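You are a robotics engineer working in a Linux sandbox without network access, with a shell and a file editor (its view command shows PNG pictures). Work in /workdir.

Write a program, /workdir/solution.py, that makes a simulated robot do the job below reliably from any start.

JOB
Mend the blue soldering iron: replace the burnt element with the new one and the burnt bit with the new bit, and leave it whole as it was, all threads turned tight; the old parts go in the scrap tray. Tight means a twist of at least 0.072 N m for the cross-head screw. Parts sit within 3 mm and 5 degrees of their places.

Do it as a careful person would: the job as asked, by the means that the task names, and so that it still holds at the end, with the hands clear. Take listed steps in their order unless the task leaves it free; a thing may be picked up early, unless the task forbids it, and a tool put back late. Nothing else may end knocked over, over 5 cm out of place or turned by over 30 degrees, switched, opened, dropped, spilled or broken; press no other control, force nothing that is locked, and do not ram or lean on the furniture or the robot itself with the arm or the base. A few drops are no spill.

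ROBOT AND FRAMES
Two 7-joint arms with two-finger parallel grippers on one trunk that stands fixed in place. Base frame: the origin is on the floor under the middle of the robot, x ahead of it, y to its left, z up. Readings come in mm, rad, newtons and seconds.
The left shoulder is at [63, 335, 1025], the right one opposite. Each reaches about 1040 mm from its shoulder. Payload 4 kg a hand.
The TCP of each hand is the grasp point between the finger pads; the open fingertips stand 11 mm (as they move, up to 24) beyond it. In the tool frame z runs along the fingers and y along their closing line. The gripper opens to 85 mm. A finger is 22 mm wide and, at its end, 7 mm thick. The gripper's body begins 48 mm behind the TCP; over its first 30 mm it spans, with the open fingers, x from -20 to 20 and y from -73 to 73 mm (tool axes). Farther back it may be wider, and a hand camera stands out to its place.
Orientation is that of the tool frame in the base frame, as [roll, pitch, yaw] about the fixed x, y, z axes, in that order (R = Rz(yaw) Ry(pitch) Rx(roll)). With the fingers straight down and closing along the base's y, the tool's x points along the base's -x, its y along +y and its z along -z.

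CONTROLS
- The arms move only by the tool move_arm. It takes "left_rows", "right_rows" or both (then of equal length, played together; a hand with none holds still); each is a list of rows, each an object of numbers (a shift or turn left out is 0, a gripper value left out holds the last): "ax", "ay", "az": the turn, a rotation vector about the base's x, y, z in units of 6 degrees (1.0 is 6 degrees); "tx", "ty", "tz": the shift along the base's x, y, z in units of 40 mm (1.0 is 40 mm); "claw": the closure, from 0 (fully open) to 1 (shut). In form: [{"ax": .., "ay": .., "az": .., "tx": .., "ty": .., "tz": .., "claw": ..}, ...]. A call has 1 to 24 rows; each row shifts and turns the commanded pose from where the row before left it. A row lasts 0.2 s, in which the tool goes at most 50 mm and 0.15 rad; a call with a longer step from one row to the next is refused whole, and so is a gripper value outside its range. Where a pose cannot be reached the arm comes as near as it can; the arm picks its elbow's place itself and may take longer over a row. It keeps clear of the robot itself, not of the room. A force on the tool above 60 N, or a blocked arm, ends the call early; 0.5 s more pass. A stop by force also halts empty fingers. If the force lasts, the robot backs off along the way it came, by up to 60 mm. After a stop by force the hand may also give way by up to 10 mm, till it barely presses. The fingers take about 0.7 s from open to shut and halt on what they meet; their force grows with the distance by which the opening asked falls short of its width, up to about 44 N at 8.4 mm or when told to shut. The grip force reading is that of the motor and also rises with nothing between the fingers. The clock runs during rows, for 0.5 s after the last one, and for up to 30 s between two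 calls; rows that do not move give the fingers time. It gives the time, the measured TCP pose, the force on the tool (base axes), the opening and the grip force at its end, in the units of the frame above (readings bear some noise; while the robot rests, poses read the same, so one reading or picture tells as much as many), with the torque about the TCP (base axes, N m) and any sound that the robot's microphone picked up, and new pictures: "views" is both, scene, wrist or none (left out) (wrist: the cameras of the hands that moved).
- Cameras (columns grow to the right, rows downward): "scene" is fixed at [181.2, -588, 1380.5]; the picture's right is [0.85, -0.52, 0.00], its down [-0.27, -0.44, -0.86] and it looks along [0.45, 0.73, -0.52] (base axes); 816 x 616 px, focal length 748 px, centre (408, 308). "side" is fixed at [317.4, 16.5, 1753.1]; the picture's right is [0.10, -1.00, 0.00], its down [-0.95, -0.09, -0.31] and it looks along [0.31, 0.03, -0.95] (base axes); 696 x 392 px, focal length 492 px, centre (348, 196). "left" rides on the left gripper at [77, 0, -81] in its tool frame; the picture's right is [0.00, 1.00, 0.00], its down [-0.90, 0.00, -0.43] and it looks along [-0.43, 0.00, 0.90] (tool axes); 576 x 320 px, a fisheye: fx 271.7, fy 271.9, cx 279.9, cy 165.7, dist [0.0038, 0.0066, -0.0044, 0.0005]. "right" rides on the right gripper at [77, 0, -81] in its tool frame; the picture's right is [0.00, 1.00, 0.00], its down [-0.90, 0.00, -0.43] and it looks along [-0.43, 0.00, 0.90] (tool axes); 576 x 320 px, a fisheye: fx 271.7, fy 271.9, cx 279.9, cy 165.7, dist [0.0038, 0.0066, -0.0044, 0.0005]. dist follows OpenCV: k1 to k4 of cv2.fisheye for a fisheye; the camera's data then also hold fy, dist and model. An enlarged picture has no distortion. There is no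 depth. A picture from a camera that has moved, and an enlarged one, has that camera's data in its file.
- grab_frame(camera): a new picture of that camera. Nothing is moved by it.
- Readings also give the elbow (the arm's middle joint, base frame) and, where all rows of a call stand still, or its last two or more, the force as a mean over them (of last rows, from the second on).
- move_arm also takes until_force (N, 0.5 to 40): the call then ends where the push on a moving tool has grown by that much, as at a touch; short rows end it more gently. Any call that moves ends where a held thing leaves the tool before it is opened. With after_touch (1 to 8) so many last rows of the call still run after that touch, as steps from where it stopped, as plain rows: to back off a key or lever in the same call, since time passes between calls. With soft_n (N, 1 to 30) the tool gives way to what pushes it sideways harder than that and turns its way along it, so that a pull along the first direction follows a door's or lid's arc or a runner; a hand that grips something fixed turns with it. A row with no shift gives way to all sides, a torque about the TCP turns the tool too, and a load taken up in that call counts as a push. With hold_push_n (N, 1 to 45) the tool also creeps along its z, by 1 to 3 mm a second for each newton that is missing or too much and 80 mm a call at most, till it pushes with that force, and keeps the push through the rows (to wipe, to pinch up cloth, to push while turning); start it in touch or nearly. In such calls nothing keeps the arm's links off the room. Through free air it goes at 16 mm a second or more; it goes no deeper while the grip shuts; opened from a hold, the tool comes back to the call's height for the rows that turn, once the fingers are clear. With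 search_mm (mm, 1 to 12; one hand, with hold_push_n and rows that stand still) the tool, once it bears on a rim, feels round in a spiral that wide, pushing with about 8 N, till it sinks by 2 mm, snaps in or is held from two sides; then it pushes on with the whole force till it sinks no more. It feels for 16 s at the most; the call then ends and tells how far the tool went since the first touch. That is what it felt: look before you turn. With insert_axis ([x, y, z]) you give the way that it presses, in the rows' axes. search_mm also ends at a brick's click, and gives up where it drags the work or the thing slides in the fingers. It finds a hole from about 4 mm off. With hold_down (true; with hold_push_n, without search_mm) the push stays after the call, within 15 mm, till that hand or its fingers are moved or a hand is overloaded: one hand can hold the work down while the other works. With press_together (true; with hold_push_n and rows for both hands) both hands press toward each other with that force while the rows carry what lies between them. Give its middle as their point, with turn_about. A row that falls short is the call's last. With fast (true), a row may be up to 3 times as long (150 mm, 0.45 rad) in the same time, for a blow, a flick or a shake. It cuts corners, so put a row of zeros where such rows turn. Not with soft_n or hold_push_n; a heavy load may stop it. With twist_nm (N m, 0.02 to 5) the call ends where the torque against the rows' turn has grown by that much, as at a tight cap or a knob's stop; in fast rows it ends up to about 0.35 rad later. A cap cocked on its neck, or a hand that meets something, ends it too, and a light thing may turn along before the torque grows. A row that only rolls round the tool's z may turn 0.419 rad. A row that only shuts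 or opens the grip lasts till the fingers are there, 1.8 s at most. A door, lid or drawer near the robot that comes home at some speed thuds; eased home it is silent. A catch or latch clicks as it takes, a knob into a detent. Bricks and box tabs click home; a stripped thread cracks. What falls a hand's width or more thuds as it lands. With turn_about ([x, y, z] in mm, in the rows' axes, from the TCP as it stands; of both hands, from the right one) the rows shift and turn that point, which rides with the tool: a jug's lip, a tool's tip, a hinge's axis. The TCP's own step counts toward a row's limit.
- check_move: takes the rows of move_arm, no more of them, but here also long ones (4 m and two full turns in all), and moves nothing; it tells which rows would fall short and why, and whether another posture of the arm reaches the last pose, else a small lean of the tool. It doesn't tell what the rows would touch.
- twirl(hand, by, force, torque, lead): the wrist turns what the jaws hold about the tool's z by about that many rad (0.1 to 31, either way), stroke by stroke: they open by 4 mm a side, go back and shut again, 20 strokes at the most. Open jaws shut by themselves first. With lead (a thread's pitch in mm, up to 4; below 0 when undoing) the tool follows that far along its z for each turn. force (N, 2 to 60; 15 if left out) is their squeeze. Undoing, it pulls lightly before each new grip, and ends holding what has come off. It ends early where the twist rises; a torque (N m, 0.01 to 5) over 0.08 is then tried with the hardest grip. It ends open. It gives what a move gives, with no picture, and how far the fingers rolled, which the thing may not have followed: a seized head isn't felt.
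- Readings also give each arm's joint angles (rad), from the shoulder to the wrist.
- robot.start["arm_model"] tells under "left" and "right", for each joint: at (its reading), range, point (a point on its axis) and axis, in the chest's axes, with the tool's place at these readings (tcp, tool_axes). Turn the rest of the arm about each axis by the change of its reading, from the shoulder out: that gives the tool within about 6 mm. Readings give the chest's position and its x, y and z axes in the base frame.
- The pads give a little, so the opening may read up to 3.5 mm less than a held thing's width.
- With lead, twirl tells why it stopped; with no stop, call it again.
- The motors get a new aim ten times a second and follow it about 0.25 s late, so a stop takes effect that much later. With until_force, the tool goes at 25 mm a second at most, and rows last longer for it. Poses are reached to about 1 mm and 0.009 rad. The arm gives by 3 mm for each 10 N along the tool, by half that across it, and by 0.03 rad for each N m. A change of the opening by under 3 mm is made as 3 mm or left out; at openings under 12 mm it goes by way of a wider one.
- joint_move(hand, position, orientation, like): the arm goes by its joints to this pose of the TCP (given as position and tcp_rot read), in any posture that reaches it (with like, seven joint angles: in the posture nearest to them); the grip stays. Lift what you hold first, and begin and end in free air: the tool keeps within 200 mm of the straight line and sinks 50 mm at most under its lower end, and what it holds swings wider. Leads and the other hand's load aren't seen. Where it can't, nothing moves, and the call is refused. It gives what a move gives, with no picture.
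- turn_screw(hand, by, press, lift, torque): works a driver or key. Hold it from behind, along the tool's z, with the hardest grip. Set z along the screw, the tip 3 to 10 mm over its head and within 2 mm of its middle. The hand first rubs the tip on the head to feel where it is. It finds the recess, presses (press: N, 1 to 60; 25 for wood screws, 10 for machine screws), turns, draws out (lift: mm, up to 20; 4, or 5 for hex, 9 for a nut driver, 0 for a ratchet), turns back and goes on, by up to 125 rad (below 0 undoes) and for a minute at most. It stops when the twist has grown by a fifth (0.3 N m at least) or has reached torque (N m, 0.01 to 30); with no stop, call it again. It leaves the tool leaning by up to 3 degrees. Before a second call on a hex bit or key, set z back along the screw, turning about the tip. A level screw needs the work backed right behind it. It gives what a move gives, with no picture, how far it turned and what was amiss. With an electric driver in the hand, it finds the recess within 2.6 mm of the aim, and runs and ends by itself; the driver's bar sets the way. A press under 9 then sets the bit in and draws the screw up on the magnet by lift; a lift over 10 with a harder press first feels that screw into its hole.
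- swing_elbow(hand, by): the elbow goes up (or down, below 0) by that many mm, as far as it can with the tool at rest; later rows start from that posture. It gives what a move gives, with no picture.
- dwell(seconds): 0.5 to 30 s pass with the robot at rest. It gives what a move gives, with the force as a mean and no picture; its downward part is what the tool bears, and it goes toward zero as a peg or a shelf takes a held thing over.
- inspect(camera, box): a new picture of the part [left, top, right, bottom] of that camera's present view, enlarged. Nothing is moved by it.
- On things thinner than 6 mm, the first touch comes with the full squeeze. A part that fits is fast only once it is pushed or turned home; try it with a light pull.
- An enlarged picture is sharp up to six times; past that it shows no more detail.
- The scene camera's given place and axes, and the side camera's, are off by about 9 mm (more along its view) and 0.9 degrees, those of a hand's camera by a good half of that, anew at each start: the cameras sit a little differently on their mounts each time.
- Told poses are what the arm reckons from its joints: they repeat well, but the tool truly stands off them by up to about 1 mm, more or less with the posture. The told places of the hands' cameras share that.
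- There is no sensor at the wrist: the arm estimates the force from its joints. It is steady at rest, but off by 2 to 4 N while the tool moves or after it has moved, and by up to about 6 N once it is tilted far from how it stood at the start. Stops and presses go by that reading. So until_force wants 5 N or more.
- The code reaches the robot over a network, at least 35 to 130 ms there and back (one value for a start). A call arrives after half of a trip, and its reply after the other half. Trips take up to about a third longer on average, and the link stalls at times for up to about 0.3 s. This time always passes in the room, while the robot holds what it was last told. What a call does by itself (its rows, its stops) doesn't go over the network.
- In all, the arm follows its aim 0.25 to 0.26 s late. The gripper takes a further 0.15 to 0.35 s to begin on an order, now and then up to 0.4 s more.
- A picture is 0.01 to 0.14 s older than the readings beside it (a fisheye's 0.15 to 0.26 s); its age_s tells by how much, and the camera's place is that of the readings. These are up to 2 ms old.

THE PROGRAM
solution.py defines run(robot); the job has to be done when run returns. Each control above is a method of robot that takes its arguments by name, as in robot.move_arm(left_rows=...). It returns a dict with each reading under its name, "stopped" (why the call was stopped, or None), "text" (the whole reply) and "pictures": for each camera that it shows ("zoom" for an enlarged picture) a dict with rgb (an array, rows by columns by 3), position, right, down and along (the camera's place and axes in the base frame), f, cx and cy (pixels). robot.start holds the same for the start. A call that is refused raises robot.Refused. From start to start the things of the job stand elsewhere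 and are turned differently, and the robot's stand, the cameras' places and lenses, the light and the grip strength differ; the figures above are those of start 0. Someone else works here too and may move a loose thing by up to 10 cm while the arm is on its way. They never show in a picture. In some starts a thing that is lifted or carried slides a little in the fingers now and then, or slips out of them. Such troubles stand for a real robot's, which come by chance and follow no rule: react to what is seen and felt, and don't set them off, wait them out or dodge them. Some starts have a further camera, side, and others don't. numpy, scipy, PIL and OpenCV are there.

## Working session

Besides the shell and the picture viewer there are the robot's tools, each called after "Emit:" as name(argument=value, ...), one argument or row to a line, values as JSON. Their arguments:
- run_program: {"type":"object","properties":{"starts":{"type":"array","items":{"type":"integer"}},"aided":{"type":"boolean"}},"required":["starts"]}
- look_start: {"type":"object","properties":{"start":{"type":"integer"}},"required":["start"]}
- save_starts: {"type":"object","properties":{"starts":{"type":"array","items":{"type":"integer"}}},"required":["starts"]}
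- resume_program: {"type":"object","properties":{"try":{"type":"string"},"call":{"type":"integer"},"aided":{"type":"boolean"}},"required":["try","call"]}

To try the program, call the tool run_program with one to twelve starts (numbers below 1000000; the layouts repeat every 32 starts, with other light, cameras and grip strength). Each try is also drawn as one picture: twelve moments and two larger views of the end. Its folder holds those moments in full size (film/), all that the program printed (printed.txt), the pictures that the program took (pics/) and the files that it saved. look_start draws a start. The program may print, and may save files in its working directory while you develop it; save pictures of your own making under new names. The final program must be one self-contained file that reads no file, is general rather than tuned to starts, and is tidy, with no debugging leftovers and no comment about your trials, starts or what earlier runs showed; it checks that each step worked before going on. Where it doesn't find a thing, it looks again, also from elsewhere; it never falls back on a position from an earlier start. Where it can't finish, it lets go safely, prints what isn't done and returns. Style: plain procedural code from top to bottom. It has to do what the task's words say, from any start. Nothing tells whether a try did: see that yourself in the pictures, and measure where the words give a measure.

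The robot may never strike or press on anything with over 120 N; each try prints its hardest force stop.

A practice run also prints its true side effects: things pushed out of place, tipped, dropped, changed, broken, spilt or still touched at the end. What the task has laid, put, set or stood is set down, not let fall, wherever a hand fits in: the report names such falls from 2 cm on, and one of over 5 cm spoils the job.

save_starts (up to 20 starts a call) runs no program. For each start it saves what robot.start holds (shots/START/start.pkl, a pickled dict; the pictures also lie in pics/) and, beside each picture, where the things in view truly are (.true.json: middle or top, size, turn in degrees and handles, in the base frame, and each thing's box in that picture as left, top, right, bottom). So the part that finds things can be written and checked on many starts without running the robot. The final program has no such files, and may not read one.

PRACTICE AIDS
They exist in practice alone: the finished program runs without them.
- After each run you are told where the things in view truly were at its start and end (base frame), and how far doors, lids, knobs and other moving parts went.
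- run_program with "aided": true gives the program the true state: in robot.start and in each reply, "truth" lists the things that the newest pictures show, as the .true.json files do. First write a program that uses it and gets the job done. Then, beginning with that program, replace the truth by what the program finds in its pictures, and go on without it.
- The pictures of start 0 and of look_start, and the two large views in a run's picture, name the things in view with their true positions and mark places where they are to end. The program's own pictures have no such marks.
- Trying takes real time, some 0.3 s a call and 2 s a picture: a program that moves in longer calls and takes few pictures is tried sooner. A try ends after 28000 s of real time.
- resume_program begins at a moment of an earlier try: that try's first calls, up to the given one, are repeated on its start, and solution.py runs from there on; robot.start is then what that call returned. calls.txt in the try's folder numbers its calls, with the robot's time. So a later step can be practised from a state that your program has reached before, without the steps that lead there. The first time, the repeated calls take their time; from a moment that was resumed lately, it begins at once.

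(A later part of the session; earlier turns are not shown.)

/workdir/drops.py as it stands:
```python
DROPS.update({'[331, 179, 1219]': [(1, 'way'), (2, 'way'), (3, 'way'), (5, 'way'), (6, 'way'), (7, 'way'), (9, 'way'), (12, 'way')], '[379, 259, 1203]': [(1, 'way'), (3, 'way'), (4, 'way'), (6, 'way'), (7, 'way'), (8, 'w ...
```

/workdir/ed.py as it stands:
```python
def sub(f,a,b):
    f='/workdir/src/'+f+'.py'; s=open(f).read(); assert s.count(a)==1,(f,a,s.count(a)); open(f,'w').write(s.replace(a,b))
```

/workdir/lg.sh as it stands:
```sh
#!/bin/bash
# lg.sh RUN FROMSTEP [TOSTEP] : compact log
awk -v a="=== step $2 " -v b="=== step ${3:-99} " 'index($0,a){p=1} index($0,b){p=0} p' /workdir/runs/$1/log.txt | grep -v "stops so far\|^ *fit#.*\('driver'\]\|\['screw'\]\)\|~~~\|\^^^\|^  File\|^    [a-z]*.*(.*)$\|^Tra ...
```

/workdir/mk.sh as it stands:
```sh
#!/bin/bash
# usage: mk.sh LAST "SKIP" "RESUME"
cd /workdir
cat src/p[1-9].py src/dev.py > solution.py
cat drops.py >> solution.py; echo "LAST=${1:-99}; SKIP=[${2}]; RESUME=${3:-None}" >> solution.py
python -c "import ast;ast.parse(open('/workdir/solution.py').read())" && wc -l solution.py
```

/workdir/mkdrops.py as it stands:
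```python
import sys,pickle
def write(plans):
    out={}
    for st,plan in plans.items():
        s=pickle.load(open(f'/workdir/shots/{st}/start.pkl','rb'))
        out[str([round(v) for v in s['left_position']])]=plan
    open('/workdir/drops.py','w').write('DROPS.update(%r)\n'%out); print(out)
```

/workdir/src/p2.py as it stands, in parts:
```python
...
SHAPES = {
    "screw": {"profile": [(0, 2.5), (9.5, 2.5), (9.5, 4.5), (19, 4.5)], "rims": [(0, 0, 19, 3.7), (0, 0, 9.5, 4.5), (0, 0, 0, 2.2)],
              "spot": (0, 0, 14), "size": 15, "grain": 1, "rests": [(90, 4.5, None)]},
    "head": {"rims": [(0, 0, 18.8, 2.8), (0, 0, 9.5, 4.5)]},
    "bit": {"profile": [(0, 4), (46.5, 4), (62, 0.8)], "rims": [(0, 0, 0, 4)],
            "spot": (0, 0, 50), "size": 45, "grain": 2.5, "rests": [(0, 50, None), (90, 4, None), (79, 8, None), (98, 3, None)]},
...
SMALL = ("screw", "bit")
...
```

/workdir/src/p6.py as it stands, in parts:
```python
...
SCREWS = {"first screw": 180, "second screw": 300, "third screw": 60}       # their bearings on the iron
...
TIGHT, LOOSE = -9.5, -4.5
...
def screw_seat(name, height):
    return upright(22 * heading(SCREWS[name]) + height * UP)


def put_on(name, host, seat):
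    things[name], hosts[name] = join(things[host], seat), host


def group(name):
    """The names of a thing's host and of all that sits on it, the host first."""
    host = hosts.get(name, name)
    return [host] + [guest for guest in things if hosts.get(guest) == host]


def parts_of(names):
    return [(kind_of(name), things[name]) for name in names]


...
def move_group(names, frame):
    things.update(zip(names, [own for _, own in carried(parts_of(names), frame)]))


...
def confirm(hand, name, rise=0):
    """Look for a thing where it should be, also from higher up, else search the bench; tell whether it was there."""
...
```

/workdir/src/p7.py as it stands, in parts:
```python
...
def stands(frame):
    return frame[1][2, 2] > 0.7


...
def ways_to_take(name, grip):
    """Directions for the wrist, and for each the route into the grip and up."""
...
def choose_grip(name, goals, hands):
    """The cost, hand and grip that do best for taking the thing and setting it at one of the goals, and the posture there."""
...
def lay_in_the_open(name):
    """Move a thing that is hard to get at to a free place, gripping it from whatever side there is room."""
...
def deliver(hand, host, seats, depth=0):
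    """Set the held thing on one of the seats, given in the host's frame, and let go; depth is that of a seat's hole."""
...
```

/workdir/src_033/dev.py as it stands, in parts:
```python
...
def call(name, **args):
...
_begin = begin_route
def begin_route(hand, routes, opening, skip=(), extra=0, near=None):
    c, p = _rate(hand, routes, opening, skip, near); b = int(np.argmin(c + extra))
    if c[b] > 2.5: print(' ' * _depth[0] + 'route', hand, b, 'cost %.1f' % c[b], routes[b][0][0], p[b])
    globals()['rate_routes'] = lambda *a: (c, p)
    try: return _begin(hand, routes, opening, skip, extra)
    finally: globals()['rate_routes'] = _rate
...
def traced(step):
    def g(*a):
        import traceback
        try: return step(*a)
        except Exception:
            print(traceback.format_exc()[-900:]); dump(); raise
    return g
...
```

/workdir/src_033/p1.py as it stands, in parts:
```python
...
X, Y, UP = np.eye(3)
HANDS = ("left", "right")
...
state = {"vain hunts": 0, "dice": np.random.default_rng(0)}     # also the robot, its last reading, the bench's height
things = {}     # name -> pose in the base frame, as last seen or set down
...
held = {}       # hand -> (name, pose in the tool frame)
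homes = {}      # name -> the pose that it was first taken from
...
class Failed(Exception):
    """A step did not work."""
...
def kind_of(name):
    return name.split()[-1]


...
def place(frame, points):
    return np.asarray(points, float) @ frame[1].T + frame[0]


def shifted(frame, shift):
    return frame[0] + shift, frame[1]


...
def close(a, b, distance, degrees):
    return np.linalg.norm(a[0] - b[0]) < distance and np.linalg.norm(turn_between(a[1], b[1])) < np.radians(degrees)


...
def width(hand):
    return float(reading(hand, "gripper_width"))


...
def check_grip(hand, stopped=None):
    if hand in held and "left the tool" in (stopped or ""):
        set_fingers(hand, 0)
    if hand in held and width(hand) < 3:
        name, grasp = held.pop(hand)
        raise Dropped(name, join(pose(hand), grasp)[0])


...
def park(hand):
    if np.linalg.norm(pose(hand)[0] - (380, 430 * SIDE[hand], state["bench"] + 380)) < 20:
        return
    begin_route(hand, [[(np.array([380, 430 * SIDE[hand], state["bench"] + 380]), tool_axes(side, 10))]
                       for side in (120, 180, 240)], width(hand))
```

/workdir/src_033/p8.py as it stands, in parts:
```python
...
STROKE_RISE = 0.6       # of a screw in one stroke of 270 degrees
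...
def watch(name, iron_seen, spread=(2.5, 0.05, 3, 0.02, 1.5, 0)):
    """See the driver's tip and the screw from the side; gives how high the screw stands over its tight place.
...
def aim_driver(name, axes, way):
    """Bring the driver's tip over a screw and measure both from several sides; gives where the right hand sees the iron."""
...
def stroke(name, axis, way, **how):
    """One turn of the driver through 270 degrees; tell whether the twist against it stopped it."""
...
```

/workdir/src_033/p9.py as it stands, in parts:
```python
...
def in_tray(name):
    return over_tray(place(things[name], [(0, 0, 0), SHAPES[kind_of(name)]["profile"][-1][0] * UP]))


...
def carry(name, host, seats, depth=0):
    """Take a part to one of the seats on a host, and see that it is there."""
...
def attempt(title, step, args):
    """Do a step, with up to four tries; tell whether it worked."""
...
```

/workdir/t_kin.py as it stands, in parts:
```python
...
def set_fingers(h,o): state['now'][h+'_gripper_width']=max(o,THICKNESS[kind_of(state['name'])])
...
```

```bash
cd /workdir && W=150 ./lg.sh 033_start7 6 8 | head -120
```

```text
=== step 6 scrapping the burnt element call 635 t 1321.8 real 1391
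>take (old element,(<[ 605.9 -298.7 784.9] z[ 0.96 -0.13 -0.23]>,<[ 701.3 -311.5 784.9] z[-0.96 0.13 -0.23]>)) c 635 t 1321.8
 choose_grip -> (2.21,right,(58,32,(0,0,15)),[ 0.47 0.61 0.46 2.06 0.14 -0.25 2.68]) 
 fit#263 v [638] ['iron', 'element'] q 0.90 d [-0.21 0.29 1.13] [0. 0. 0.16]
 fit#264 v [638] ['element'] q 0.92 d [-0.01 -0.07 0.14] [0.11 0.02 0.08]
 confirm (right,old element,0) -> True 
 grip_and_lift -> True w 18.5 F [ 1.2 -1.6 -1.7]
take -> right 
>deliver c 645 t 1338.1
FORCED DROP (6, 'way') old element [646.17 -40.65 920.88]
 TEXT move_arm ['heard: thud']
>hunt (old element,[645.96 -41.11 921.17]) c 650 t 1345.9
 revisit 70 661 10259
 search#17 element [664, 667] [ 724. -105.] [53. 51.] None (<[702.6 -91.5 789.3] z[ 0.66 -0.74 -0.16]>,0.41)
 revisit 73 670 4335
 search#18 element [673, 676] [ 704. -103.] [59. 42.] None (<[706.4 -91.4 772.6] z[ 0.56 -0.82 0.04]>,0.28)
 revisit 51 687 121
 revisit 48 691 5826
 search#19 element [697, 699] [ 741. -159.] [ 68. 108.] None (<[704.8 -89.9 786.2] z[ 0.63 -0.77 -0.12]>,0.45)
 search#20 element [705, 707] [860. -59.] [ 44. 130.] None (<[838.8 -86.2 767.2] z[-0.09 -0.99 0.13]>,0.30)
 search#21 element [705, 707] [875. -74.] [36. 47.] None (<[ 832.1 -103.4 775.4] z[ 0.23 0.92 -0.3 ]>,0.24)
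 revisit 64 712 5450
 search#22 element [697, 699] [ 741. -121.] [65. 68.] None (<[704.7 -89.8 786.6] z[ 0.63 -0.77 -0.12]>,0.44)
 revisit 39 716 12
 revisit 66 720 581
 search#23 element [673, 676] [ 673. -107.] [26. 31.] None (<[715.5 -90.8 770.5] z[-0.74 -0.63 -0.22]>,0.16)
 revisit 41 724 79
 revisit 23 728 2782
 search#24 element [730, 733] [ 735. -128.] [77. 68.] None (<[693. -94.7 789.3] z[ 0.71 -0.69 -0.15]>,0.26)
 revisit 21 737 2766
 search#25 element [697, 699] [ 744. -119.] [69. 68.] None (<[704.1 -89.2 787.3] z[ 0.63 -0.76 -0.14]>,0.39)
 revisit 7 741 3032
 search#26 element [730, 733] [ 731. -132.] [77. 74.] None (<[ 693.8 -100.6 793.3] z[ 0.6 -0.8 0.07]>,0.27)
 revisit 62 745 200
 revisit 28 749 2757
 search#27 element [697, 699] [ 740. -117.] [75. 69.] None (<[706.5 -90.4 770.9] z[ 0.63 -0.78 0.07]>,0.59)
HUNTED old element <[706.5 -90.4 770.9] z[ 0.63 -0.78 0.07]> [([738.0, -128.0, 771.0], 90, 38.0)]
>take (old element,(<[ 605.9 -298.7 784.9] z[ 0.96 -0.13 -0.23]>,<[ 701.3 -311.5 784.9] z[-0.96 0.13 -0.23]>)) c 750 t 1633.1
 choose_grip -> (2.76,right,(88,55,(0,0,15)),[-0.04 1.1 -0.23 0.59 0.15 1.73 -0.22]) 
 fit#265 v [754] ['pivot', 'element'] q 0.49 d [ 1.3 0.76 -0. ] [-0.49 -0.01 -8.52]
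 search#28 element [754] [ 738. -129.] [110 110] None (<[ 797.2 -116.2 790.1] z[-0.95 0.28 0.13]>,0.32)
 fit#266 v [754] ['element'] q 0.52 d [ 0. 0. -0.] [-0. 0. -4.58]
 confirm (right,old element,0) -> True 
 grip_and_lift -> True w 17.5 F [ 1.1 -0.1 -1.4]
take -> right 
>deliver c 759 t 1654.9
 fit#267 v [761] ['pivot', 'tray'] q 0.95 d [ 2.66 -0.14 0.01] [ 0. 0. -0.12]
 search#29 tray [761] [ 652. -319.] [110 110] None (<[ 654.3 -319.5 739.4] z[-0. -0. 1.]>,0.95)
 confirm (right,tray,0) -> True 
 fit#268 v [762] ['pivot', 'element'] q 0.50 d [ 0.38 -0.13 0.51] [-0.01 -0.42 -0.07]
 fit#269 v [762] ['pivot', 'element'] q 0.71 d [-0.56 -0.07 2.66] [-0.04 -2.7 0.09]
 fit#270 v [762] ['element'] q 0.71 d [0. 0. 0.] [ 0. 0. -1.96]
 fit#271 v [764] ['pivot', 'tray'] q 0.95 d [ 0.03 -0.01 -0.05] [ 0. -0. 0.03]
 search#30 tray [764] [ 654. -319.] [110 110] None (<[ 654.3 -319.5 739.3] z[-0. -0. 1.]>,0.95)
 confirm (right,tray,0) -> True 
 fit#272 v [765] ['pivot', 'element'] q 0.73 d [-0.06 0.01 0.11] [-0. -0.14 -0.01]
 fit#273 v [765] ['pivot', 'element'] q 0.73 d [-0.13 0.01 0.2 ] [-0.03 -0.21 -0.02]
 fit#274 v [765] ['element'] q 0.73 d [ 0. -0. -0.] [ 0. 0. -0.37]
 STOP 767 move_arm stopped in row 12 (right hand): TOUCH
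 fit#275 v [770] ['pivot', 'tray'] q 0.86 d [-2.3 -1.45 -3.12] [ 0. -0. -0.05]
 search#31 tray [770] [ 654. -319.] [110 110] None (<[ 650.3 -320.4 736. ] z[ 0. -0. 1.]>,0.87)
confirm (right,tray) -> True 
=== step 7 fitting the new element call 772 t 1679.9 real 1713
>take (new element,(<[624.9 69.6 869.9] z[-0. -0. 1.]>)) c 772 t 1679.9
 choose_grip -> (2.39,left,(58,32,(0,0,15)),[-0.52 0.57 -0.56 2.12 1.25 -0.49 -0.44]) 
 fit#276 v [778] ['pivot', 'element'] q 0.75 d [-0.12 -1.39 -2.2 ] [ 0. -0. -1.5]
 search#32 element [778] [519. 376.] [110 110] None (<[518.5 375. 738.3] z[-0. -0. 1.]>,0.76)
 fit#277 v [778] ['element'] q 0.74 d [ 0. 0. -0.] [ 0. -0. -0.04]
 confirm (left,new element,0) -> True 
 grip_and_lift -> True w 18.5 F [-1.3 4.1 -2.5]
take -> left 
>deliver c 784 t 1704.6
FORCED DROP (7, 'way') new element [658.66 324.23 852.85]
 TEXT move_arm ['heard: thud']
>hunt (new element,[658.3 324.29 852.82]) c 789 t 1712.3
 revisit 48 793 1674
 search#33 element [800, 803] [583. 295.] [31. 37.] None (<[560. 238.8 771. ] z[0.43 0.9 0.07]>,0.25)
 revisit 37 809 8027
 search#34 element [812, 814] [587. 320.] [37. 49.] None (<[597.6 370. 789.3] z[-0.42 -0.9 0.12]>,0.24)
 search#35 element [816, 818] [555. 322.] [27. 26.] None (<[570.4 382. 792.6] z[-0.42 -0.91 0.09]>,0.25)
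 search#36 element [820, 822] [500. 367.] [74. 58.] None (<[567.9 381.4 768.4] z[-0.43 -0.89 0.11]>,0.23)
 search#37 element [827, 829] [538. 495.] [54. 57.] None (<[536.8 557.9 772.3] z[-0.25 -0.92 -0.29]>,0.45)
 revisit 51 836 405
 search#38 element [800, 803] [581. 297.] [26. 34.] None (<[554. 225.3 772.4] z[0.43 0.9 0.04]>,0.23)
 revisit 12 841 5706
 search#39 element [812, 814] [598. 336.] [27. 34.] None (<[597.6 370. 789.4] z[-0.42 -0.9 0.12]>,0.24)
 search#40 element [846, 848] [524. 380.] [54. 63.] None (<[562.3 373. 792.6] z[-0.39 -0.89 -0.23]>,0.26)
 search#41 element [850, 852] [536. 521.] [53. 86.] None (<[536.4 557.3 773.2] z[-0.23 -0.93 -0.29]>,0.48)
 revisit 39 857 602
 search#42 element [812, 814] [598. 341.] [28. 38.] None (<[597.6 370. 789.4] z[-0.42 -0.9 0.12]>,0.24)
 search#43 element [859, 861] [548. 244.] [28. 35.] None (<[529.5 211.4 790.5] z[0.43 0.9 0.12]>,0.22)
 revisit 10 865 4729
 search#44 element [820, 822] [519. 372.] [55. 52.] None (<[543.7 273.8 792.9] z[0.42 0.91 0. ]>,0.23)
 search#45 element [850, 852] [536. 515.] [53. 80.] None (<[536.4 557.3 773.1] z[-0.23 -0.93 -0.29]>,0.48)
 revisit 35 869 11126
 search#46 element [812, 814] [597. 320.] [29. 41.] None (<[597.6 370. 789.4] z[-0.42 -0.9 0.12]>,0.24)
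 search#47 element [871, 873] [520. 361.] [61. 66.] None (<[517.3 277.6 767.9] z[0.42 0.91 0.01]>,0.23)
 search#48 element [850, 852] [536. 513.] [58. 77.] None (<[536.3 557.2 773.6] z[-0.23 -0.93 -0.29]>,0.46)
 revisit 73 879 1691
 search#49 element [885, 887] [589. 335.] [35. 70.] None (<[558.8 285.9 771.2] z[ 0.89 -0.41 -0.21]>,0.20)
 search#50 element [820, 822] [550. 395.] [27. 38.] None (<[557.3 406.6 763.1] z[-0.38 -0.92 -0.07]>,0.20)
 search#51 element [889, 891] [553. 245.] [31. 48.] None (<[527.9 211.1 790.7] z[0.43 0.9 0.12]>,0.21)
 search#52 element [893, 895] [514. 403.] [44. 94.] None (<[535.4 550.3 775.7] z[-0.22 -0.95 -0.22]>,0.34)
 revisit 70 905 277
 revisit 5 912 4671
 search#53 element [846, 848] [524. 382.] [52. 63.] None (<[549.1 384.2 771.1] z[-0.39 -0.9 -0.22]>,0.26)
 search#54 element [850, 852] [537. 507.] [50. 75.] None (<[536.4 557.2 773.5] z[-0.23 -0.93 -0.29]>,0.46)
 revisit 41 915 4181
 search#55 element [812, 814] [599. 333.] [30. 42.] None (<[597.6 370.1 789.5] z[-0.42 -0.9 0.12]>,0.24)
 search#56 element [820, 822] [524. 370.] [57. 59.] None (<[567.9 381.4 768.5] z[-0.43 -0.89 0.11]>,0.23)
 revisit 3 919 4629
 search#57 element [812, 814] [585. 317.] [38. 56.] None (<[597.6 370. 789.4] z[-0.42 -0.9 0.12]>,0.24)
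 search#58 element [859, 861] [550. 245.] [27. 35.] None (<[535.5 224.2 792.9] z[ 0.38 0.89 -0.26]>,0.19)
 search#59 element [820, 822] [514. 378.] [56. 57.] None (<[590.4 372.6 790. ] z[-0.45 -0.88 0.14]>,0.24)
 search#60 element [850, 852] [533. 517.] [58. 85.] None (<[536.4 557.1 773.6] z[-0.23 -0.93 -0.29]>,0.47)
 revisit 7 922 1927
 search#61 element [846, 848] [522. 386.] [49. 68.] None (<[549.2 384.5 771.4] z[-0.38 -0.89 -0.23]>,0.25)
 revisit 64 926 1245
 revisit 66 929 1416
 revisit 23 932 743
```

```bash
cd /workdir && W=150 ./lg.sh 033_start7 7 8 | sed -n '/HUNTED new element <\[536/,$p' | grep -v "revisit" | head -40; echo; W=150 ./lg.sh 033_start18 6 7 | grep -v revisit | sed -n '/FORCED/,$p' | head -70
```

```text
HUNTED new element <[536.4 557.3 773.1] z[-0.23 -0.93 -0.29]> [([525.0, 510.0, 760.0], 104, 176.0)]
>take (new element,(<[624.9 69.6 869.9] z[-0. -0. 1.]>)) c 970 t 2309.4
 choose_grip -> (2.27,left,(75,32,(0,0,15)),[-0.47 0.88 -0.23 1.91 1.55 -1.1 -0.36]) 
 fit#278 v [973] ['pivot', 'element'] q 0.46 d [ 0.47 -0.88 0.17] [ 0.74 -0.93 22.56]
 search#65 element [973] [525. 511.] [110 110] None (<[575.3 601. 770.5] z[ 0.92 -0.39 0.08]>,0.35)
 fit#279 v [973] ['element'] q 0.49 d [0. 0. 0.] [-0. 0. 0.55]
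 confirm (left,new element,0) -> True 
 grip_and_lift -> True w 17.8 F [ 0.6 1.3 -0.3]
take -> left 
>deliver c 979 t 2326.3
 if way and all(joint_step(hand, angles) for angles in way):
 stopped = call("joint_move", hand=hand, position=at[0].tolist(), like=angles.tolist(),
 orientation=Rotation.from_matrix(facing[0]).as_euler("xyz").tolist())["stopped"]
<run_path>.TimeUp
TIME UP
>set_in_the_open (left,(0,0,20),0) c 982 t 2331.4
 STOP 986 move_arm stopped in row 24 (left hand): TOUCH
 >hunt (new element,[520. 140. 752.1]) c 988 t 2345.1
 search#66 element [1000, 1002] [517. 125.] [65. 65.] None (<[544.3 159. 771.1] z[-0.67 -0.7 -0.23]>,0.59)
HUNTED new element <[544.3 159. 771.1] z[-0.67 -0.7 -0.23]> [([512.0, 124.0, 760.0], 103, 150.0)]
GAVE UP
=== END call 1003 t 2386.3 real 2409

FORCED DROP (6, 'route') old element [ 704.72 -367.75 881.89]
>hunt (old element,[ 704.83 -367.41 882.13]) c 714 t 1514.6
 search#29 element [727, 729] [ 682. -118.] [35. 65.] None (<[ 735.1 -188.6 793.8] z[-0.34 0.94 0.01]>,0.23)
 search#30 element [731, 734] [ 733. -100.] [34. 62.] None (<[ 748.3 -212.4 795.7] z[-0.34 0.94 0.01]>,0.24)
 search#31 element [727, 729] [ 682. -112.] [35. 64.] None (<[694.8 -76.7 794.1] z[ 0.33 -0.94 0.01]>,0.23)
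 search#32 element [727, 729] [ 696. -113.] [24. 34.] None (<[688. -56.1 792.5] z[ 0.33 -0.94 0.03]>,0.20)
 search#33 element [727, 729] [ 675. -113.] [30. 52.] None (<[686.8 -60.2 799.5] z[ 0.35 -0.93 -0.05]>,0.18)
 search#34 element [727, 729] [675. -91.] [27. 41.] None (<[652.1 -89.2 774.1] z[ 0.33 -0.94 0.01]>,0.23)
 search#35 element [727, 729] [ 677. -102.] [30. 49.] None (<[651.2 -72.1 771.3] z[ 0.37 -0.9 -0.24]>,0.18)
 search#36 element [727, 729] [668. -95.] [24. 35.] None (<[ 684.7 -178.3 770.2] z[-0.35 0.93 0.07]>,0.18)
 search#37 element [727, 729] [ 681. -117.] [34. 65.] None (<[ 672.4 -140.1 764.6] z[ 0.43 -0.89 -0.12]>,0.19)
 search#38 element [731, 734] [ 732. -100.] [35. 66.] None (<[702.4 -84.4 795.7] z[ 0.33 -0.94 0.01]>,0.22)
 search#39 element [787, 789] [ 742. -140.] [ 46. 101.] None (<[780.2 -87.6 771.8] z[-0.06 -1. 0.07]>,0.22)
 search#40 element [727, 729] [ 684. -116.] [36. 62.] None (<[694.9 -77. 794.2] z[ 0.34 -0.94 0. ]>,0.22)
 search#41 element [731, 734] [ 735. -101.] [37. 60.] None (<[702.5 -84.5 795.6] z[ 0.33 -0.94 0.01]>,0.22)
 search#42 element [731, 734] [720. -67.] [24. 25.] None (<[ 660.9 -110.1 791. ] z[0.94 0.34 0.08]>,0.20)
 search#43 element [731, 734] [720. -67.] [25. 25.] None (<[715.2 -47. 770.3] z[ 0.37 -0.9 -0.21]>,0.19)
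 search#44 element [837, 839] [ 703. -343.] [76. 59.] None (<[ 748.1 -341.7 776.5] z[-0.96 0.1 -0.27]>,0.61)
HUNTED old element <[ 748.1 -341.7 776.5] z[-0.96 0.1 -0.27]> [([700.0, -337.0, 765.0], 105, -140.0)]
>take (old element,(<[ 606.6 -357.2 784.3] z[ 0.97 -0.1 -0.23]>,<[ 702.3 -367. 784.3] z[-0.97 0.1 -0.23]>)) c 840 t 1900.3
 choose_grip -> (31.41,right,(75,32,(0,0,15)),None) 
 >lay_in_the_open (old element) c 840 t 1900.3
 route right 4 cost 2.6 [ 713.55 -378.08 827.14] [-0.39 1.19 -0.19 0.72 2.75 -1.42 0.45]
 fit#266 v [845] ['pivot', 'element'] q 0.57 d [-0.32 -1.07 0.44] [ 0.45 -0.33 -0.05]
 search#45 element [845] [ 700. -337.] [110 110] None (<[ 676.8 -263.5 768.1] z[ 0.85 0.5 -0.18]>,0.31)
 fit#267 v [845] ['element'] q 0.58 d [-0. -0. 0.] [ 0. -0. -17.04]
 confirm (right,old element) -> True 
 grip_and_lift -> True w 18.0 F [-1.7 0.5 -3.1]
 >set_in_the_open (right,[-3. 0. 16.41],0) c 852 t 1928.0
 STOP 856 move_arm stopped in row 3 (right hand): TOUCH
 >hunt (old element,[ 560. -140. 751.43]) c 858 t 1945.1
HUNTED old element <[ 580.7 -162.8 770.8] z[-0.68 0.69 -0.24]> [([547.0, -129.0, 760.0], 103, 85.0)]
 choose_grip -> (1.53,right,(75,32,(0,0,15)),[-0.57 0.75 -0.85 1.73 1.18 0.63 2.13]) 
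 fit#268 v [874] ['pivot', 'element'] q 0.66 d [ 0.39 0.58 -0.45] [ -0.21 0.04 -14.67]
 search#47 element [874] [ 547. -128.] [110 110] None (<[ 581.4 -164.3 770.1] z[-0.68 0.7 -0.22]>,0.52)
 fit#269 v [874] ['element'] q 0.66 d [ 0. -0. -0.] [-0. 0. -0.17]
 confirm (right,old element,0) -> True 
 grip_and_lift -> True w 17.6 F [ 0.9 1.1 -2. ]
take -> right 
>deliver c 879 t 1992.8
 fit#270 v [883] ['pivot', 'tray'] q 0.94 d [-0.33 0.17 0.44] [ 0. -0. 0.25]
 search#48 tray [883] [ 653. -376.] [110 110] None (<[ 652.8 -375.8 739.2] z[ 0. -0. 1.]>,0.94)
 confirm (right,tray,0) -> True 
 fit#271 v [884] ['pivot', 'element'] q 0.68 d [-0.35 -0.11 -0.15] [-0.06 0.66 -0.23]
 fit#272 v [884] ['pivot', 'element'] q 0.67 d [-0.37 -0.06 -0.15] [-0.03 0.64 -0.35]
 fit#273 v [884] ['element'] q 0.69 d [-0. 0. 0.] [-0. -0. 0.94]
 STOP 886 move_arm stopped in row 11 (right hand): TOUCH
 fit#274 v [889] ['pivot', 'tray'] q 0.93 d [ 2.48 -0.05 0.17] [-0. 0. 0.07]
 search#49 tray [889] [ 653. -376.] [110 110] None (<[ 656.3 -377.9 736.5] z[-0. 0. 1.]>,0.93)
confirm (right,tray) -> True 
```

```bash
cd /workdir && python - <<'EOF'
from ed import sub
# 1 strokes
sub('p8','''STROKE_RISE = 0.6       # of a screw in one stroke of 270 degrees
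''','''STROKE_RISE = 0.6       # of a screw in one stroke of 270 degrees
FREE = 5.2              # the thread's depth, and a quarter turn for the tip to find the recess
undone = dict.fromkeys(SCREWS, 0)       # how far the strokes have raised each screw
''')
sub('p8','''    iron_seen, stops, undone = aim_driver(name, axes, way), 0, 0
    for _ in range(25):
        height = watch(name, iron_seen)
        undone = max(height, undone + STROKE_RISE) if height > 3.7 else height      # a free screw rises no further
        done = undone > 6.1 if way > 0 else stops > 1 and height < 1.8
''','''    iron_seen, stops = aim_driver(name, axes, way), 0
    for _ in range(25):
        height = watch(name, iron_seen)
        undone[name] = min(undone[name], height + 0.9)
        done = undone[name] > FREE if way > 0 else stops > 1 and height < 1.8
''')
sub('p8','''        if way > 0:
            stroke(name, axis, way, fast=True)
''','''        if way > 0:     # a screw that has come free can jam on the tip
            stroke(name, axis, way, fast=True, twist_nm=0.5 if undone[name] + STROKE_RISE > FREE else 3)
            undone[name] += STROKE_RISE
''')
# 2 unseen screw
sub('p8','''    raise Failed("the %s or the driver's tip is not seen" % name)''','''    state["unseen"] = name
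    raise Failed("the %s or the driver's tip is not seen" % name)''')
sub('p9','''def take_out(name, hole):
    """Move a screw from the iron to a hole of the rack; if it does not come, undo it further."""
    if state.pop("stuck", None) == name:
        drive_all(1, [name])
''','''def put_in(name):
    carry(name, "iron", [screw_seat(name, LOOSE)], 4.5)


def turn_screws(way, waiting):
    """Undo or tighten the screws in the list. One that the driver has thrown out of its hole is searched for first."""
    name = state.pop("unseen", None)
    if name in hosts:
        _, hand, grip, _ = choose_grip(name, (), HANDS)
        begin_route(hand, ways_to_take(name, grip)[1], width(hand), [name])
        confirm(hand, name)
        park(hand)
    for name in set(waiting) - set(hosts):
        if way > 0:
            waiting.remove(name)
        else:
            put_in(name)
    drive_all(way, waiting)


def take_out(name, hole):
    """Move a screw from the iron to a hole of the rack; if it does not come, undo it further."""
    if state.pop("stuck", None) == name:
        undone[name] = FREE - STROKE_RISE / 2
        turn_screws(1, [name])
''')
sub('p9','''"undoing the screws", drive_all,''','''"undoing the screws", turn_screws,''')
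sub('p9','''"tightening the screws", drive_all,''','''"tightening the screws", turn_screws,''')
sub('p9','''name, carry, (name, "iron", [screw_seat(name, LOOSE)], 4.5)''','''name, put_in, (name,)''')
# 3 driver home
sub('p8','''                park("left")
                deliver("right", None, [shifted(homes["driver"], 6 * UP)])
                del homes["driver"]
                park("right")
''','''                put_driver_back()
''')
sub('p8','''def drive_all(way, waiting):''','''def put_driver_back():
    """Lay the driver where it lay at first, or where someone else has put it since, and see that it stays there."""
    first = state["first places"]["driver"]
    home = first if close(first, homes["driver"], 35, 20) else homes["driver"]
    park("left")
    deliver("right", None, [shifted(home, 6 * UP)])
    if confirm("right", "driver") and close(things["driver"], home, 30, 20):
        del homes["driver"]
        park("right")


def drive_all(way, waiting):''')
# 4 thresholds
sub('p6','''    parts, shape = parts_of(names), SHAPES[kind_of(names[0])]
''','''    parts, shape = parts_of(names), SHAPES[kind_of(names[0])]
    enough = 0.38 if lies(things[names[0]]) else 0.45
''')
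sub('p6','''SHAPES["element"] and quality > 0.45:''','''SHAPES["element"] and quality > enough:''')
sub('p6','''    if quality > 0.45:
        move_group(names, frame)
    return view if quality > 0.45 else None''','''    if quality < enough:
        return None
    move_group(names, frame)
    return view''')
sub('p6','''    names, best = [name] if name in hosts else group(name), (None, 0.3 if kind_of(name) in SMALL else 0.42)
''','''    names = [name] if name in hosts else group(name)
    likely, sure = (0.3, 0.5) if kind_of(name) in SMALL else (0.38, 0.44)
    best = None, likely
''')
sub('p6','''            if best[1] > 0.5:''','''            if best[1] > sure:''')
sub('p6','''best[1] <= 0.5 ''','''best[1] <= sure''')
sub('p7','''def stands(frame):
    return frame[1][2, 2] > 0.7


def lies(frame):
    return abs(frame[1][2, 2]) < 0.7


''','')
sub('p1','''def tool_axes(side, tilt):''','''def stands(frame):
    return frame[1][2, 2] > 0.7


def lies(frame):
    return abs(frame[1][2, 2]) < 0.7


def tool_axes(side, tilt):''')
# 5 limit
sub('p1','''def begin_route(hand, routes, opening, skip=(), extra=0, near=None):''','''def begin_route(hand, routes, opening, skip=(), extra=0, near=None, limit=12):''')
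sub('p1','''costs[best] < 12 and''','''costs[best] < limit and''')
sub('p7','''    best = begin_route(hand, routes, hold[1] + 10, [name])''','''    best = begin_route(hand, routes, hold[1] + 10, [name], limit=48)        # the fingers may brush what is next to it''')
sub('dev','''def begin_route(hand, routes, opening, skip=(), extra=0, near=None):''','''def begin_route(hand, routes, opening, skip=(), extra=0, near=None, limit=12):''')
sub('dev','''_begin(hand, routes, opening, skip, extra)''','''_begin(hand, routes, opening, skip, extra, None, limit)''')
# 6 tray
sub('p9','''    for _ in range(8):
        holes =''','''    if host == "tray" and name in things and in_tray(name):
        return      # it fell into the tray and could not be taken again
    for _ in range(8):
        holes =''')
sub('p9','''            if name not in hosts and host == ("tray" if in_tray(name) else "rack"):
                return      # a screw that has fallen on the bench may wait there
            if name not in hosts and host == "rack":
                lay_in_the_open(name)
''','''            if name not in hosts and host == "rack":
                if not in_tray(name):
                    return      # a screw that has fallen on the bench may wait there
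                lay_in_the_open(name)
''')
# 7 tops
sub('p4','''half).all(2), 2] += top
''','''half).all(2), 2] += top * (kind != "element" or top < 10)
''')
EOF
grep -n "twist_nm" src/p8.py; sed -n '/^def search/,/^    free =/p' src/p4.py
```

```text
164:            stroke(name, axis, way, fast=True, twist_nm=0.5 if undone[name] + STROKE_RISE > FREE else 3)
167:            stops = stops + 1 if stroke(name, axis, way, fast=not stops, twist_nm=0.5) else 0
def search(views, parts, middle, reach, clue=None):
    """Find parts, the first of which rests on the bench within reach (x, y) of middle; gives its pose and the fit's quality.

    Other known things of the same shape are passed over. With a clue, the part has to lie where that shows something new.
    """
    kind, shape = parts[0][0], SHAPES[parts[0][0]]
    spot, grain, found = np.array(shape["spot"], float), shape["grain"], [(None, 0)]
    reach = np.add(reach, 20 * (kind == "screw"))
    grid = np.dstack(np.meshgrid(*[np.arange(m - r, m + r, grain) for m, r in zip(middle, reach)], [state["bench"]]))
    for name in TOPS.keys() & things.keys() if kind in THICKNESS else ():
        offset, half, top = TOPS[name]
        grid[(np.abs(place(invert(things[name]), grid)[..., :2] - offset) < half).all(2), 2] += top * (kind != "element" or top < 10)
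    free = (grid[..., 0] > BENCH_EDGE) & (rate_change(clue, grid + 5 * UP) > 0)
```

```bash
cd /workdir && python - <<'EOF'
from ed import sub
sub('p8','''        if way > 0:     # a screw that has come free can jam on the tip
            stroke(name, axis, way, fast=True, twist_nm=0.5 if undone[name] + STROKE_RISE > FREE else 3)
            undone[name] += STROKE_RISE
''','''        if way > 0:
            guard = {"twist_nm": 0.5} if undone[name] + STROKE_RISE > FREE else {}      # a free screw can jam on the tip
            stroke(name, axis, way, fast=True, **guard)
            undone[name] += STROKE_RISE
''')
sub('p8','''undone[name] = min(undone[name], height + 0.9)''','''undone[name] = np.clip(undone[name], height - 1, height + 0.9)''')
sub('p8','''    first = state["first places"]["driver"]
    home = first if close(first, homes["driver"], 35, 20) else homes["driver"]
''','''    def alike(a, b):
        ends = np.outer((0, DRIVER_LENGTH), UP)
        return np.linalg.norm(place(a, ends) - place(b, ends), axis=1).max() < 35

    first = state["first places"]["driver"]
    home = first if alike(first, homes["driver"]) else homes["driver"]
''')
sub('p8','''close(things["driver"], home, 30, 20)''','''alike(things["driver"], home)''')
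sub('p8','''place(held["left"][1], (0, 0, 204))''','''place(held["left"][1], DRIVER_LENGTH * UP)''')
sub('p8','''STROKE_RISE = 0.6 ''','''DRIVER_LENGTH = 204
STROKE_RISE = 0.6 ''')
EOF
cat src/p8.py | sed -n '/^def drive(/,$p'; grep -h "HUNTED\|FORCED" runs/033_start7/log.txt | wc -l
```

```text
def drive(name, way):
    """Undo (way 1) or tighten (way -1) a screw; tell whether that is done, or the driver has to be gripped anew."""
    axes = take_stations(name, way)
    axis, high = -axes[:, 2], pose("left")
    iron_seen, stops = aim_driver(name, axes, way), 0
    for _ in range(25):
        height = watch(name, iron_seen)
        undone[name] = np.clip(undone[name], height - 1, height + 0.9)
        done = undone[name] > FREE if way > 0 else stops > 1 and height < 1.8
        if done or not driver_sits_well():
            move_to("left", high, step=10)
            return done
        if way > 0:
            guard = {"twist_nm": 0.5} if undone[name] + STROKE_RISE > FREE else {}      # a free screw can jam on the tip
            stroke(name, axis, way, fast=True, **guard)
            undone[name] += STROKE_RISE
        else:
            stops = stops + 1 if stroke(name, axis, way, fast=not stops, twist_nm=0.5) else 0
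    move_to("left", high, step=10)
    raise Failed("the %s does not turn" % name)


def put_driver_back():
    """Lay the driver where it lay at first, or where someone else has put it since, and see that it stays there."""
    def alike(a, b):
        ends = np.outer((0, DRIVER_LENGTH), UP)
        return np.linalg.norm(place(a, ends) - place(b, ends), axis=1).max() < 35

    first = state["first places"]["driver"]
    home = first if alike(first, homes["driver"]) else homes["driver"]
    park("left")
    deliver("right", None, [shifted(home, 6 * UP)])
    if confirm("right", "driver") and alike(things["driver"], home):
        del homes["driver"]
        park("right")


def drive_all(way, waiting):
    """Fetch the driver, undo or tighten the screws in the list, striking them off, and put the driver back."""
    for _ in range(40):
        try:
            if not held and not waiting and "driver" not in homes:
                return
            if not held and "driver" not in things:
                hunt("driver")
            elif not held:
                take("driver", hands=["right"])
            elif "right" in held and not waiting:
                put_driver_back()
            elif "right" in held:
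                pass_driver("right")
            elif not waiting or not driver_sits_well():
                pass_driver("left")
            elif drive(waiting[0], way):
                del waiting[0]
        except Dropped as lost:
            hunt(*lost.args)
    raise Failed("the work with the driver could not be finished")
13
```

```bash
cd /workdir && python - <<'EOF'
from ed import sub
sub('dev','''        set_fingers(hand, 50); call('dwell', seconds=1); check_grip(hand, 'left the tool')
''','''        set_fingers(hand, 50); call('dwell', seconds=1)
        if (key[0], 'fake') in plan:
            name = held.pop(hand)[0]; put_on(name, 'iron', screw_seat(name, LOOSE)); park(hand); raise Fake()
        check_grip(hand, 'left the tool')
class Fake(Exception): pass
''')
sub('dev','''                if k == 11 or args and args[0] in lost: continue
                if time.time() - t0 > 3900: break
                state['until'] = time.time() + (1900 if k == 2 else 650)
                try: ok = attempt(title, traced(step), args)
''','''                if k == 11 and any('screw' in str(n) for n in lost) or args and args[0] in lost: continue
                if time.time() - t0 > 5000: break
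                state['until'] = time.time() + (2000 if k in (2, 11) else 900)
                try: ok = attempt(title, traced(step), args)
                except Fake: ok = True
''')
from mkdrops import write
write({3:[(1,'way'),(3,'way'),(4,'way'),(5,'way'),(6,'route'),(7,'way'),(12,'way')],
       5:[(1,'route'),(3,'lift'),(6,'way'),(8,'way'),(9,'way'),(10,'way'),(10,'fake')],
       16:[(2,'way'),(4,'way'),(5,'way'),(7,'route'),(8,'route'),(9,'way'),(10,'way'),(12,'way')],
       27:[(3,'way'),(4,'route'),(7,'way'),(8,'way'),(10,'route'),(11,'way'),(12,'route')]})
EOF
./mk.sh 99; rm -rf src_034; cp -r src src_034; python t_kin.py 1 3 2>&1 | tail -14
```

```text
{'[344, 151, 1211]': [(1, 'way'), (3, 'way'), (4, 'way'), (5, 'way'), (6, 'route'), (7, 'way'), (12, 'way')], '[441, 130, 1123]': [(1, 'route'), (3, 'lift'), (6, 'way'), (8, 'way'), (9, 'way'), (10, 'way'), (10, 'fake')], '[325, 189, 1185]': [(2, 'way'), (4, 'way'), (5, 'way'), (7, 'route'), (8, 'route'), (9, 'way'), (10, 'way'), (12, 'way')], '[298, 230, 1243]': [(3, 'way'), (4, 'route'), (7, 'way'), (8, 'way'), (10, 'route'), (11, 'way'), (12, 'route')]}
1934 solution.py
failed []
scrapping the burnt bit          stray   0 max   0  z 1066 len  686 dq 1.9 steps 4.0 t 3
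taking out the first screw       stray   0 max   0  z  942 len  386 dq 1.7 steps 4.0 t 5
taking out the second screw      stray   0 max   0  z  928 len  253 dq 0.4 steps 1.0 t 3
taking out the third screw       stray   0 max   0  z  976 len  600 dq 4.5 steps 7.0 t 4
scrapping the burnt element      stray   0 max   0  z  960 len  461 dq 1.6 steps 5.0 t 4
fitting the new element          stray   0 max   0  z  937 len  430 dq 1.7 steps 5.0 t 2
fitting the new bit              stray   0 max   0  z 1000 len  450 dq 2.8 steps 4.0 t 8
ALL [  0.   972.6  466.62   2.07   4.29   4.09] stray>40: 0.0
```

```bash
cd /workdir && cat drops.py && wc -l solution.py src/*.py
```

```text
DROPS.update({'[344, 151, 1211]': [(1, 'way'), (3, 'way'), (4, 'way'), (5, 'way'), (6, 'route'), (7, 'way'), (12, 'way')], '[441, 130, 1123]': [(1, 'route'), (3, 'lift'), (6, 'way'), (8, 'way'), (9, 'way'), (10, 'way'), (10, 'fake')], '[325, 189, 1185]': [(2, 'way'), (4, 'way'), (5, 'way'), (7, 'route'), (8, 'route'), (9, 'way'), (10, 'way'), (12, 'way')], '[298, 230, 1243]': [(3, 'way'), (4, 'route'), (7, 'way'), (8, 'way'), (10, 'route'), (11, 'way'), (12, 'route')]})
  1934 solution.py
   193 src/dev.py
   398 src/p1.py
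    63 src/p2.py
    39 src/p3.py
   329 src/p4.py
    55 src/p5.py
   241 src/p6.py
   265 src/p7.py
   209 src/p8.py
   140 src/p9.py
  3866 total
```

Emit:
run_program(
  starts=[3,5,16,27],
  aided=true,
)

```text
start 3: the program ran to its end; ended at 3210 s after 1541 calls; force stops 0; side effects: none; picture: runs/034_start3/film.png
truly, at the start (base frame, mm): new element middle [550.0, 232.0, 789.0], turned -80.0 degrees; new bit middle [683.0, 296.0, 777.0], turned -83.0 degrees; cross-head screw middle [686.0, 89.0, 882.0], turned -90.0 degrees; cross-head screw middle [653.0, 70.0, 882.0], turned -90.0 degrees; burnt element middle [675.0, 70.0, 918.0], turned -90.0 degrees; burnt bit middle [675.0, 70.0, 977.0], turned -90.0 degrees; iron scrap top [730.0, -316.0, 744.0], turned -81.0 degrees; cross screwdriver middle [540.0, -126.0, 755.0], turned 65.0 degrees
truly, at the end (base frame, mm): new element middle [675.0, 70.0, 918.0], turned 90.0 degrees; new bit middle [675.0, 70.0, 977.0], turned -38.0 degrees; cross-head screw middle [686.0, 51.0, 882.0], turned 131.0 degrees; cross-head screw middle [686.0, 89.0, 882.0], turned -154.0 degrees; cross-head screw middle [653.0, 70.0, 882.0], turned -20.0 degrees; burnt element middle [732.0, -330.0, 764.0], turned 136.0 degrees; burnt bit middle [725.0, -286.0, 748.0], turned 99.0 degrees; iron scrap top [730.0, -316.0, 744.0], turned -81.0 degrees

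start 5: the program ran to its end; ended at 3207 s after 1629 calls; force stops 0; side effects: none; picture: runs/034_start5/film.png
truly, at the start (base frame, mm): new element middle [528.0, -9.0, 789.0], turned -20.0 degrees; new bit middle [568.0, 154.0, 777.0], turned -70.0 degrees; cross-head screw middle [636.0, -11.0, 882.0], turned -90.0 degrees; cross-head screw middle [603.0, -30.0, 882.0], turned -90.0 degrees; burnt element middle [625.0, -30.0, 918.0], turned -90.0 degrees; burnt bit middle [625.0, -30.0, 977.0], turned -90.0 degrees; iron scrap top [712.0, -379.0, 744.0], turned -88.0 degrees; cross screwdriver middle [493.0, -269.0, 755.0], turned 53.0 degrees; spares block middle [552.0, 196.0, 751.0], turned -70.0 degrees; screw block middle [625.0, -197.0, 751.0], turned -81.0 degrees
truly, at the end (base frame, mm): new element middle [626.0, -30.0, 918.0], turned -31.0 degrees; new bit middle [625.0, -31.0, 977.0], turned -60.0 degrees; cross-head screw middle [636.0, -49.0, 882.0], turned 99.0 degrees; cross-head screw middle [636.0, -11.0, 882.0], turned 2.0 degrees; cross-head screw middle [603.0, -30.0, 882.0], turned 168.0 degrees; burnt element middle [709.0, -366.0, 764.0], turned 91.0 degrees; burnt bit middle [713.0, -404.0, 748.0], turned 92.0 degrees; iron scrap top [712.0, -379.0, 744.0], turned -89.0 degrees; cross screwdriver middle [490.0, -268.0, 755.0], turned 53.0 degrees

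start 16: the program ran to its end; ended at 2820 s after 1249 calls; force stops 0; side effects: bay screwdriver on the floor; picture: runs/034_start16/film.png
truly, at the start (base frame, mm): new element middle [433.0, 223.0, 760.0], turned 81.0 degrees; new bit middle [522.0, 296.0, 777.0], turned -74.0 degrees; cross-head screw middle [586.0, 139.0, 882.0], turned -90.0 degrees; cross-head screw middle [553.0, 120.0, 882.0], turned -90.0 degrees; burnt element middle [575.0, 120.0, 918.0], turned -90.0 degrees; burnt bit middle [575.0, 120.0, 977.0], turned -90.0 degrees; iron scrap top [641.0, -285.0, 744.0], turned -107.0 degrees
truly, at the end (base frame, mm): new element middle [433.0, 223.0, 760.0], turned 81.0 degrees; new bit middle [522.0, 296.0, 777.0], turned -74.0 degrees; burnt element middle [575.0, 120.0, 918.0], turned -90.0 degrees; burnt bit middle [652.0, -252.0, 748.0], turned -107.0 degrees; iron scrap top [641.0, -287.0, 744.0], turned -106.0 degrees; spares block middle [510.0, 339.0, 751.0], turned -74.0 degrees

start 27: the program ran to its end; ended at 3933 s after 1860 calls; force stops 0; side effects: none; picture: runs/034_start27/film.png
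truly, at the start (base frame, mm): new element middle [500.0, 392.0, 789.0], turned -102.0 degrees; new bit middle [608.0, 345.0, 777.0], turned -118.0 degrees; cross-head screw middle [636.0, 151.0, 882.0], turned -90.0 degrees; cross-head screw middle [636.0, 189.0, 882.0], turned -90.0 degrees; cross-head screw middle [603.0, 170.0, 882.0], turned -90.0 degrees; burnt element middle [625.0, 170.0, 918.0], turned -90.0 degrees; burnt bit middle [625.0, 170.0, 977.0], turned -90.0 degrees; iron scrap top [664.0, -231.0, 744.0], turned -121.0 degrees; cross screwdriver middle [492.0, -87.0, 755.0], turned 79.0 degrees
truly, at the end (base frame, mm): new element middle [625.0, 170.0, 918.0], turned -150.0 degrees; new bit middle [611.0, 347.0, 777.0], turned -132.0 degrees; cross-head screw middle [636.0, 151.0, 882.0], turned 156.0 degrees; cross-head screw middle [603.0, 170.0, 882.0], turned -51.0 degrees; burnt element middle [659.0, -244.0, 764.0], turned -161.0 degrees; burnt bit middle [681.0, -206.0, 748.0], turned -123.0 degrees; iron scrap top [665.0, -231.0, 744.0], turned -121.0 degrees; spares block middle [632.0, 386.0, 751.0], turned -118.0 degrees
```

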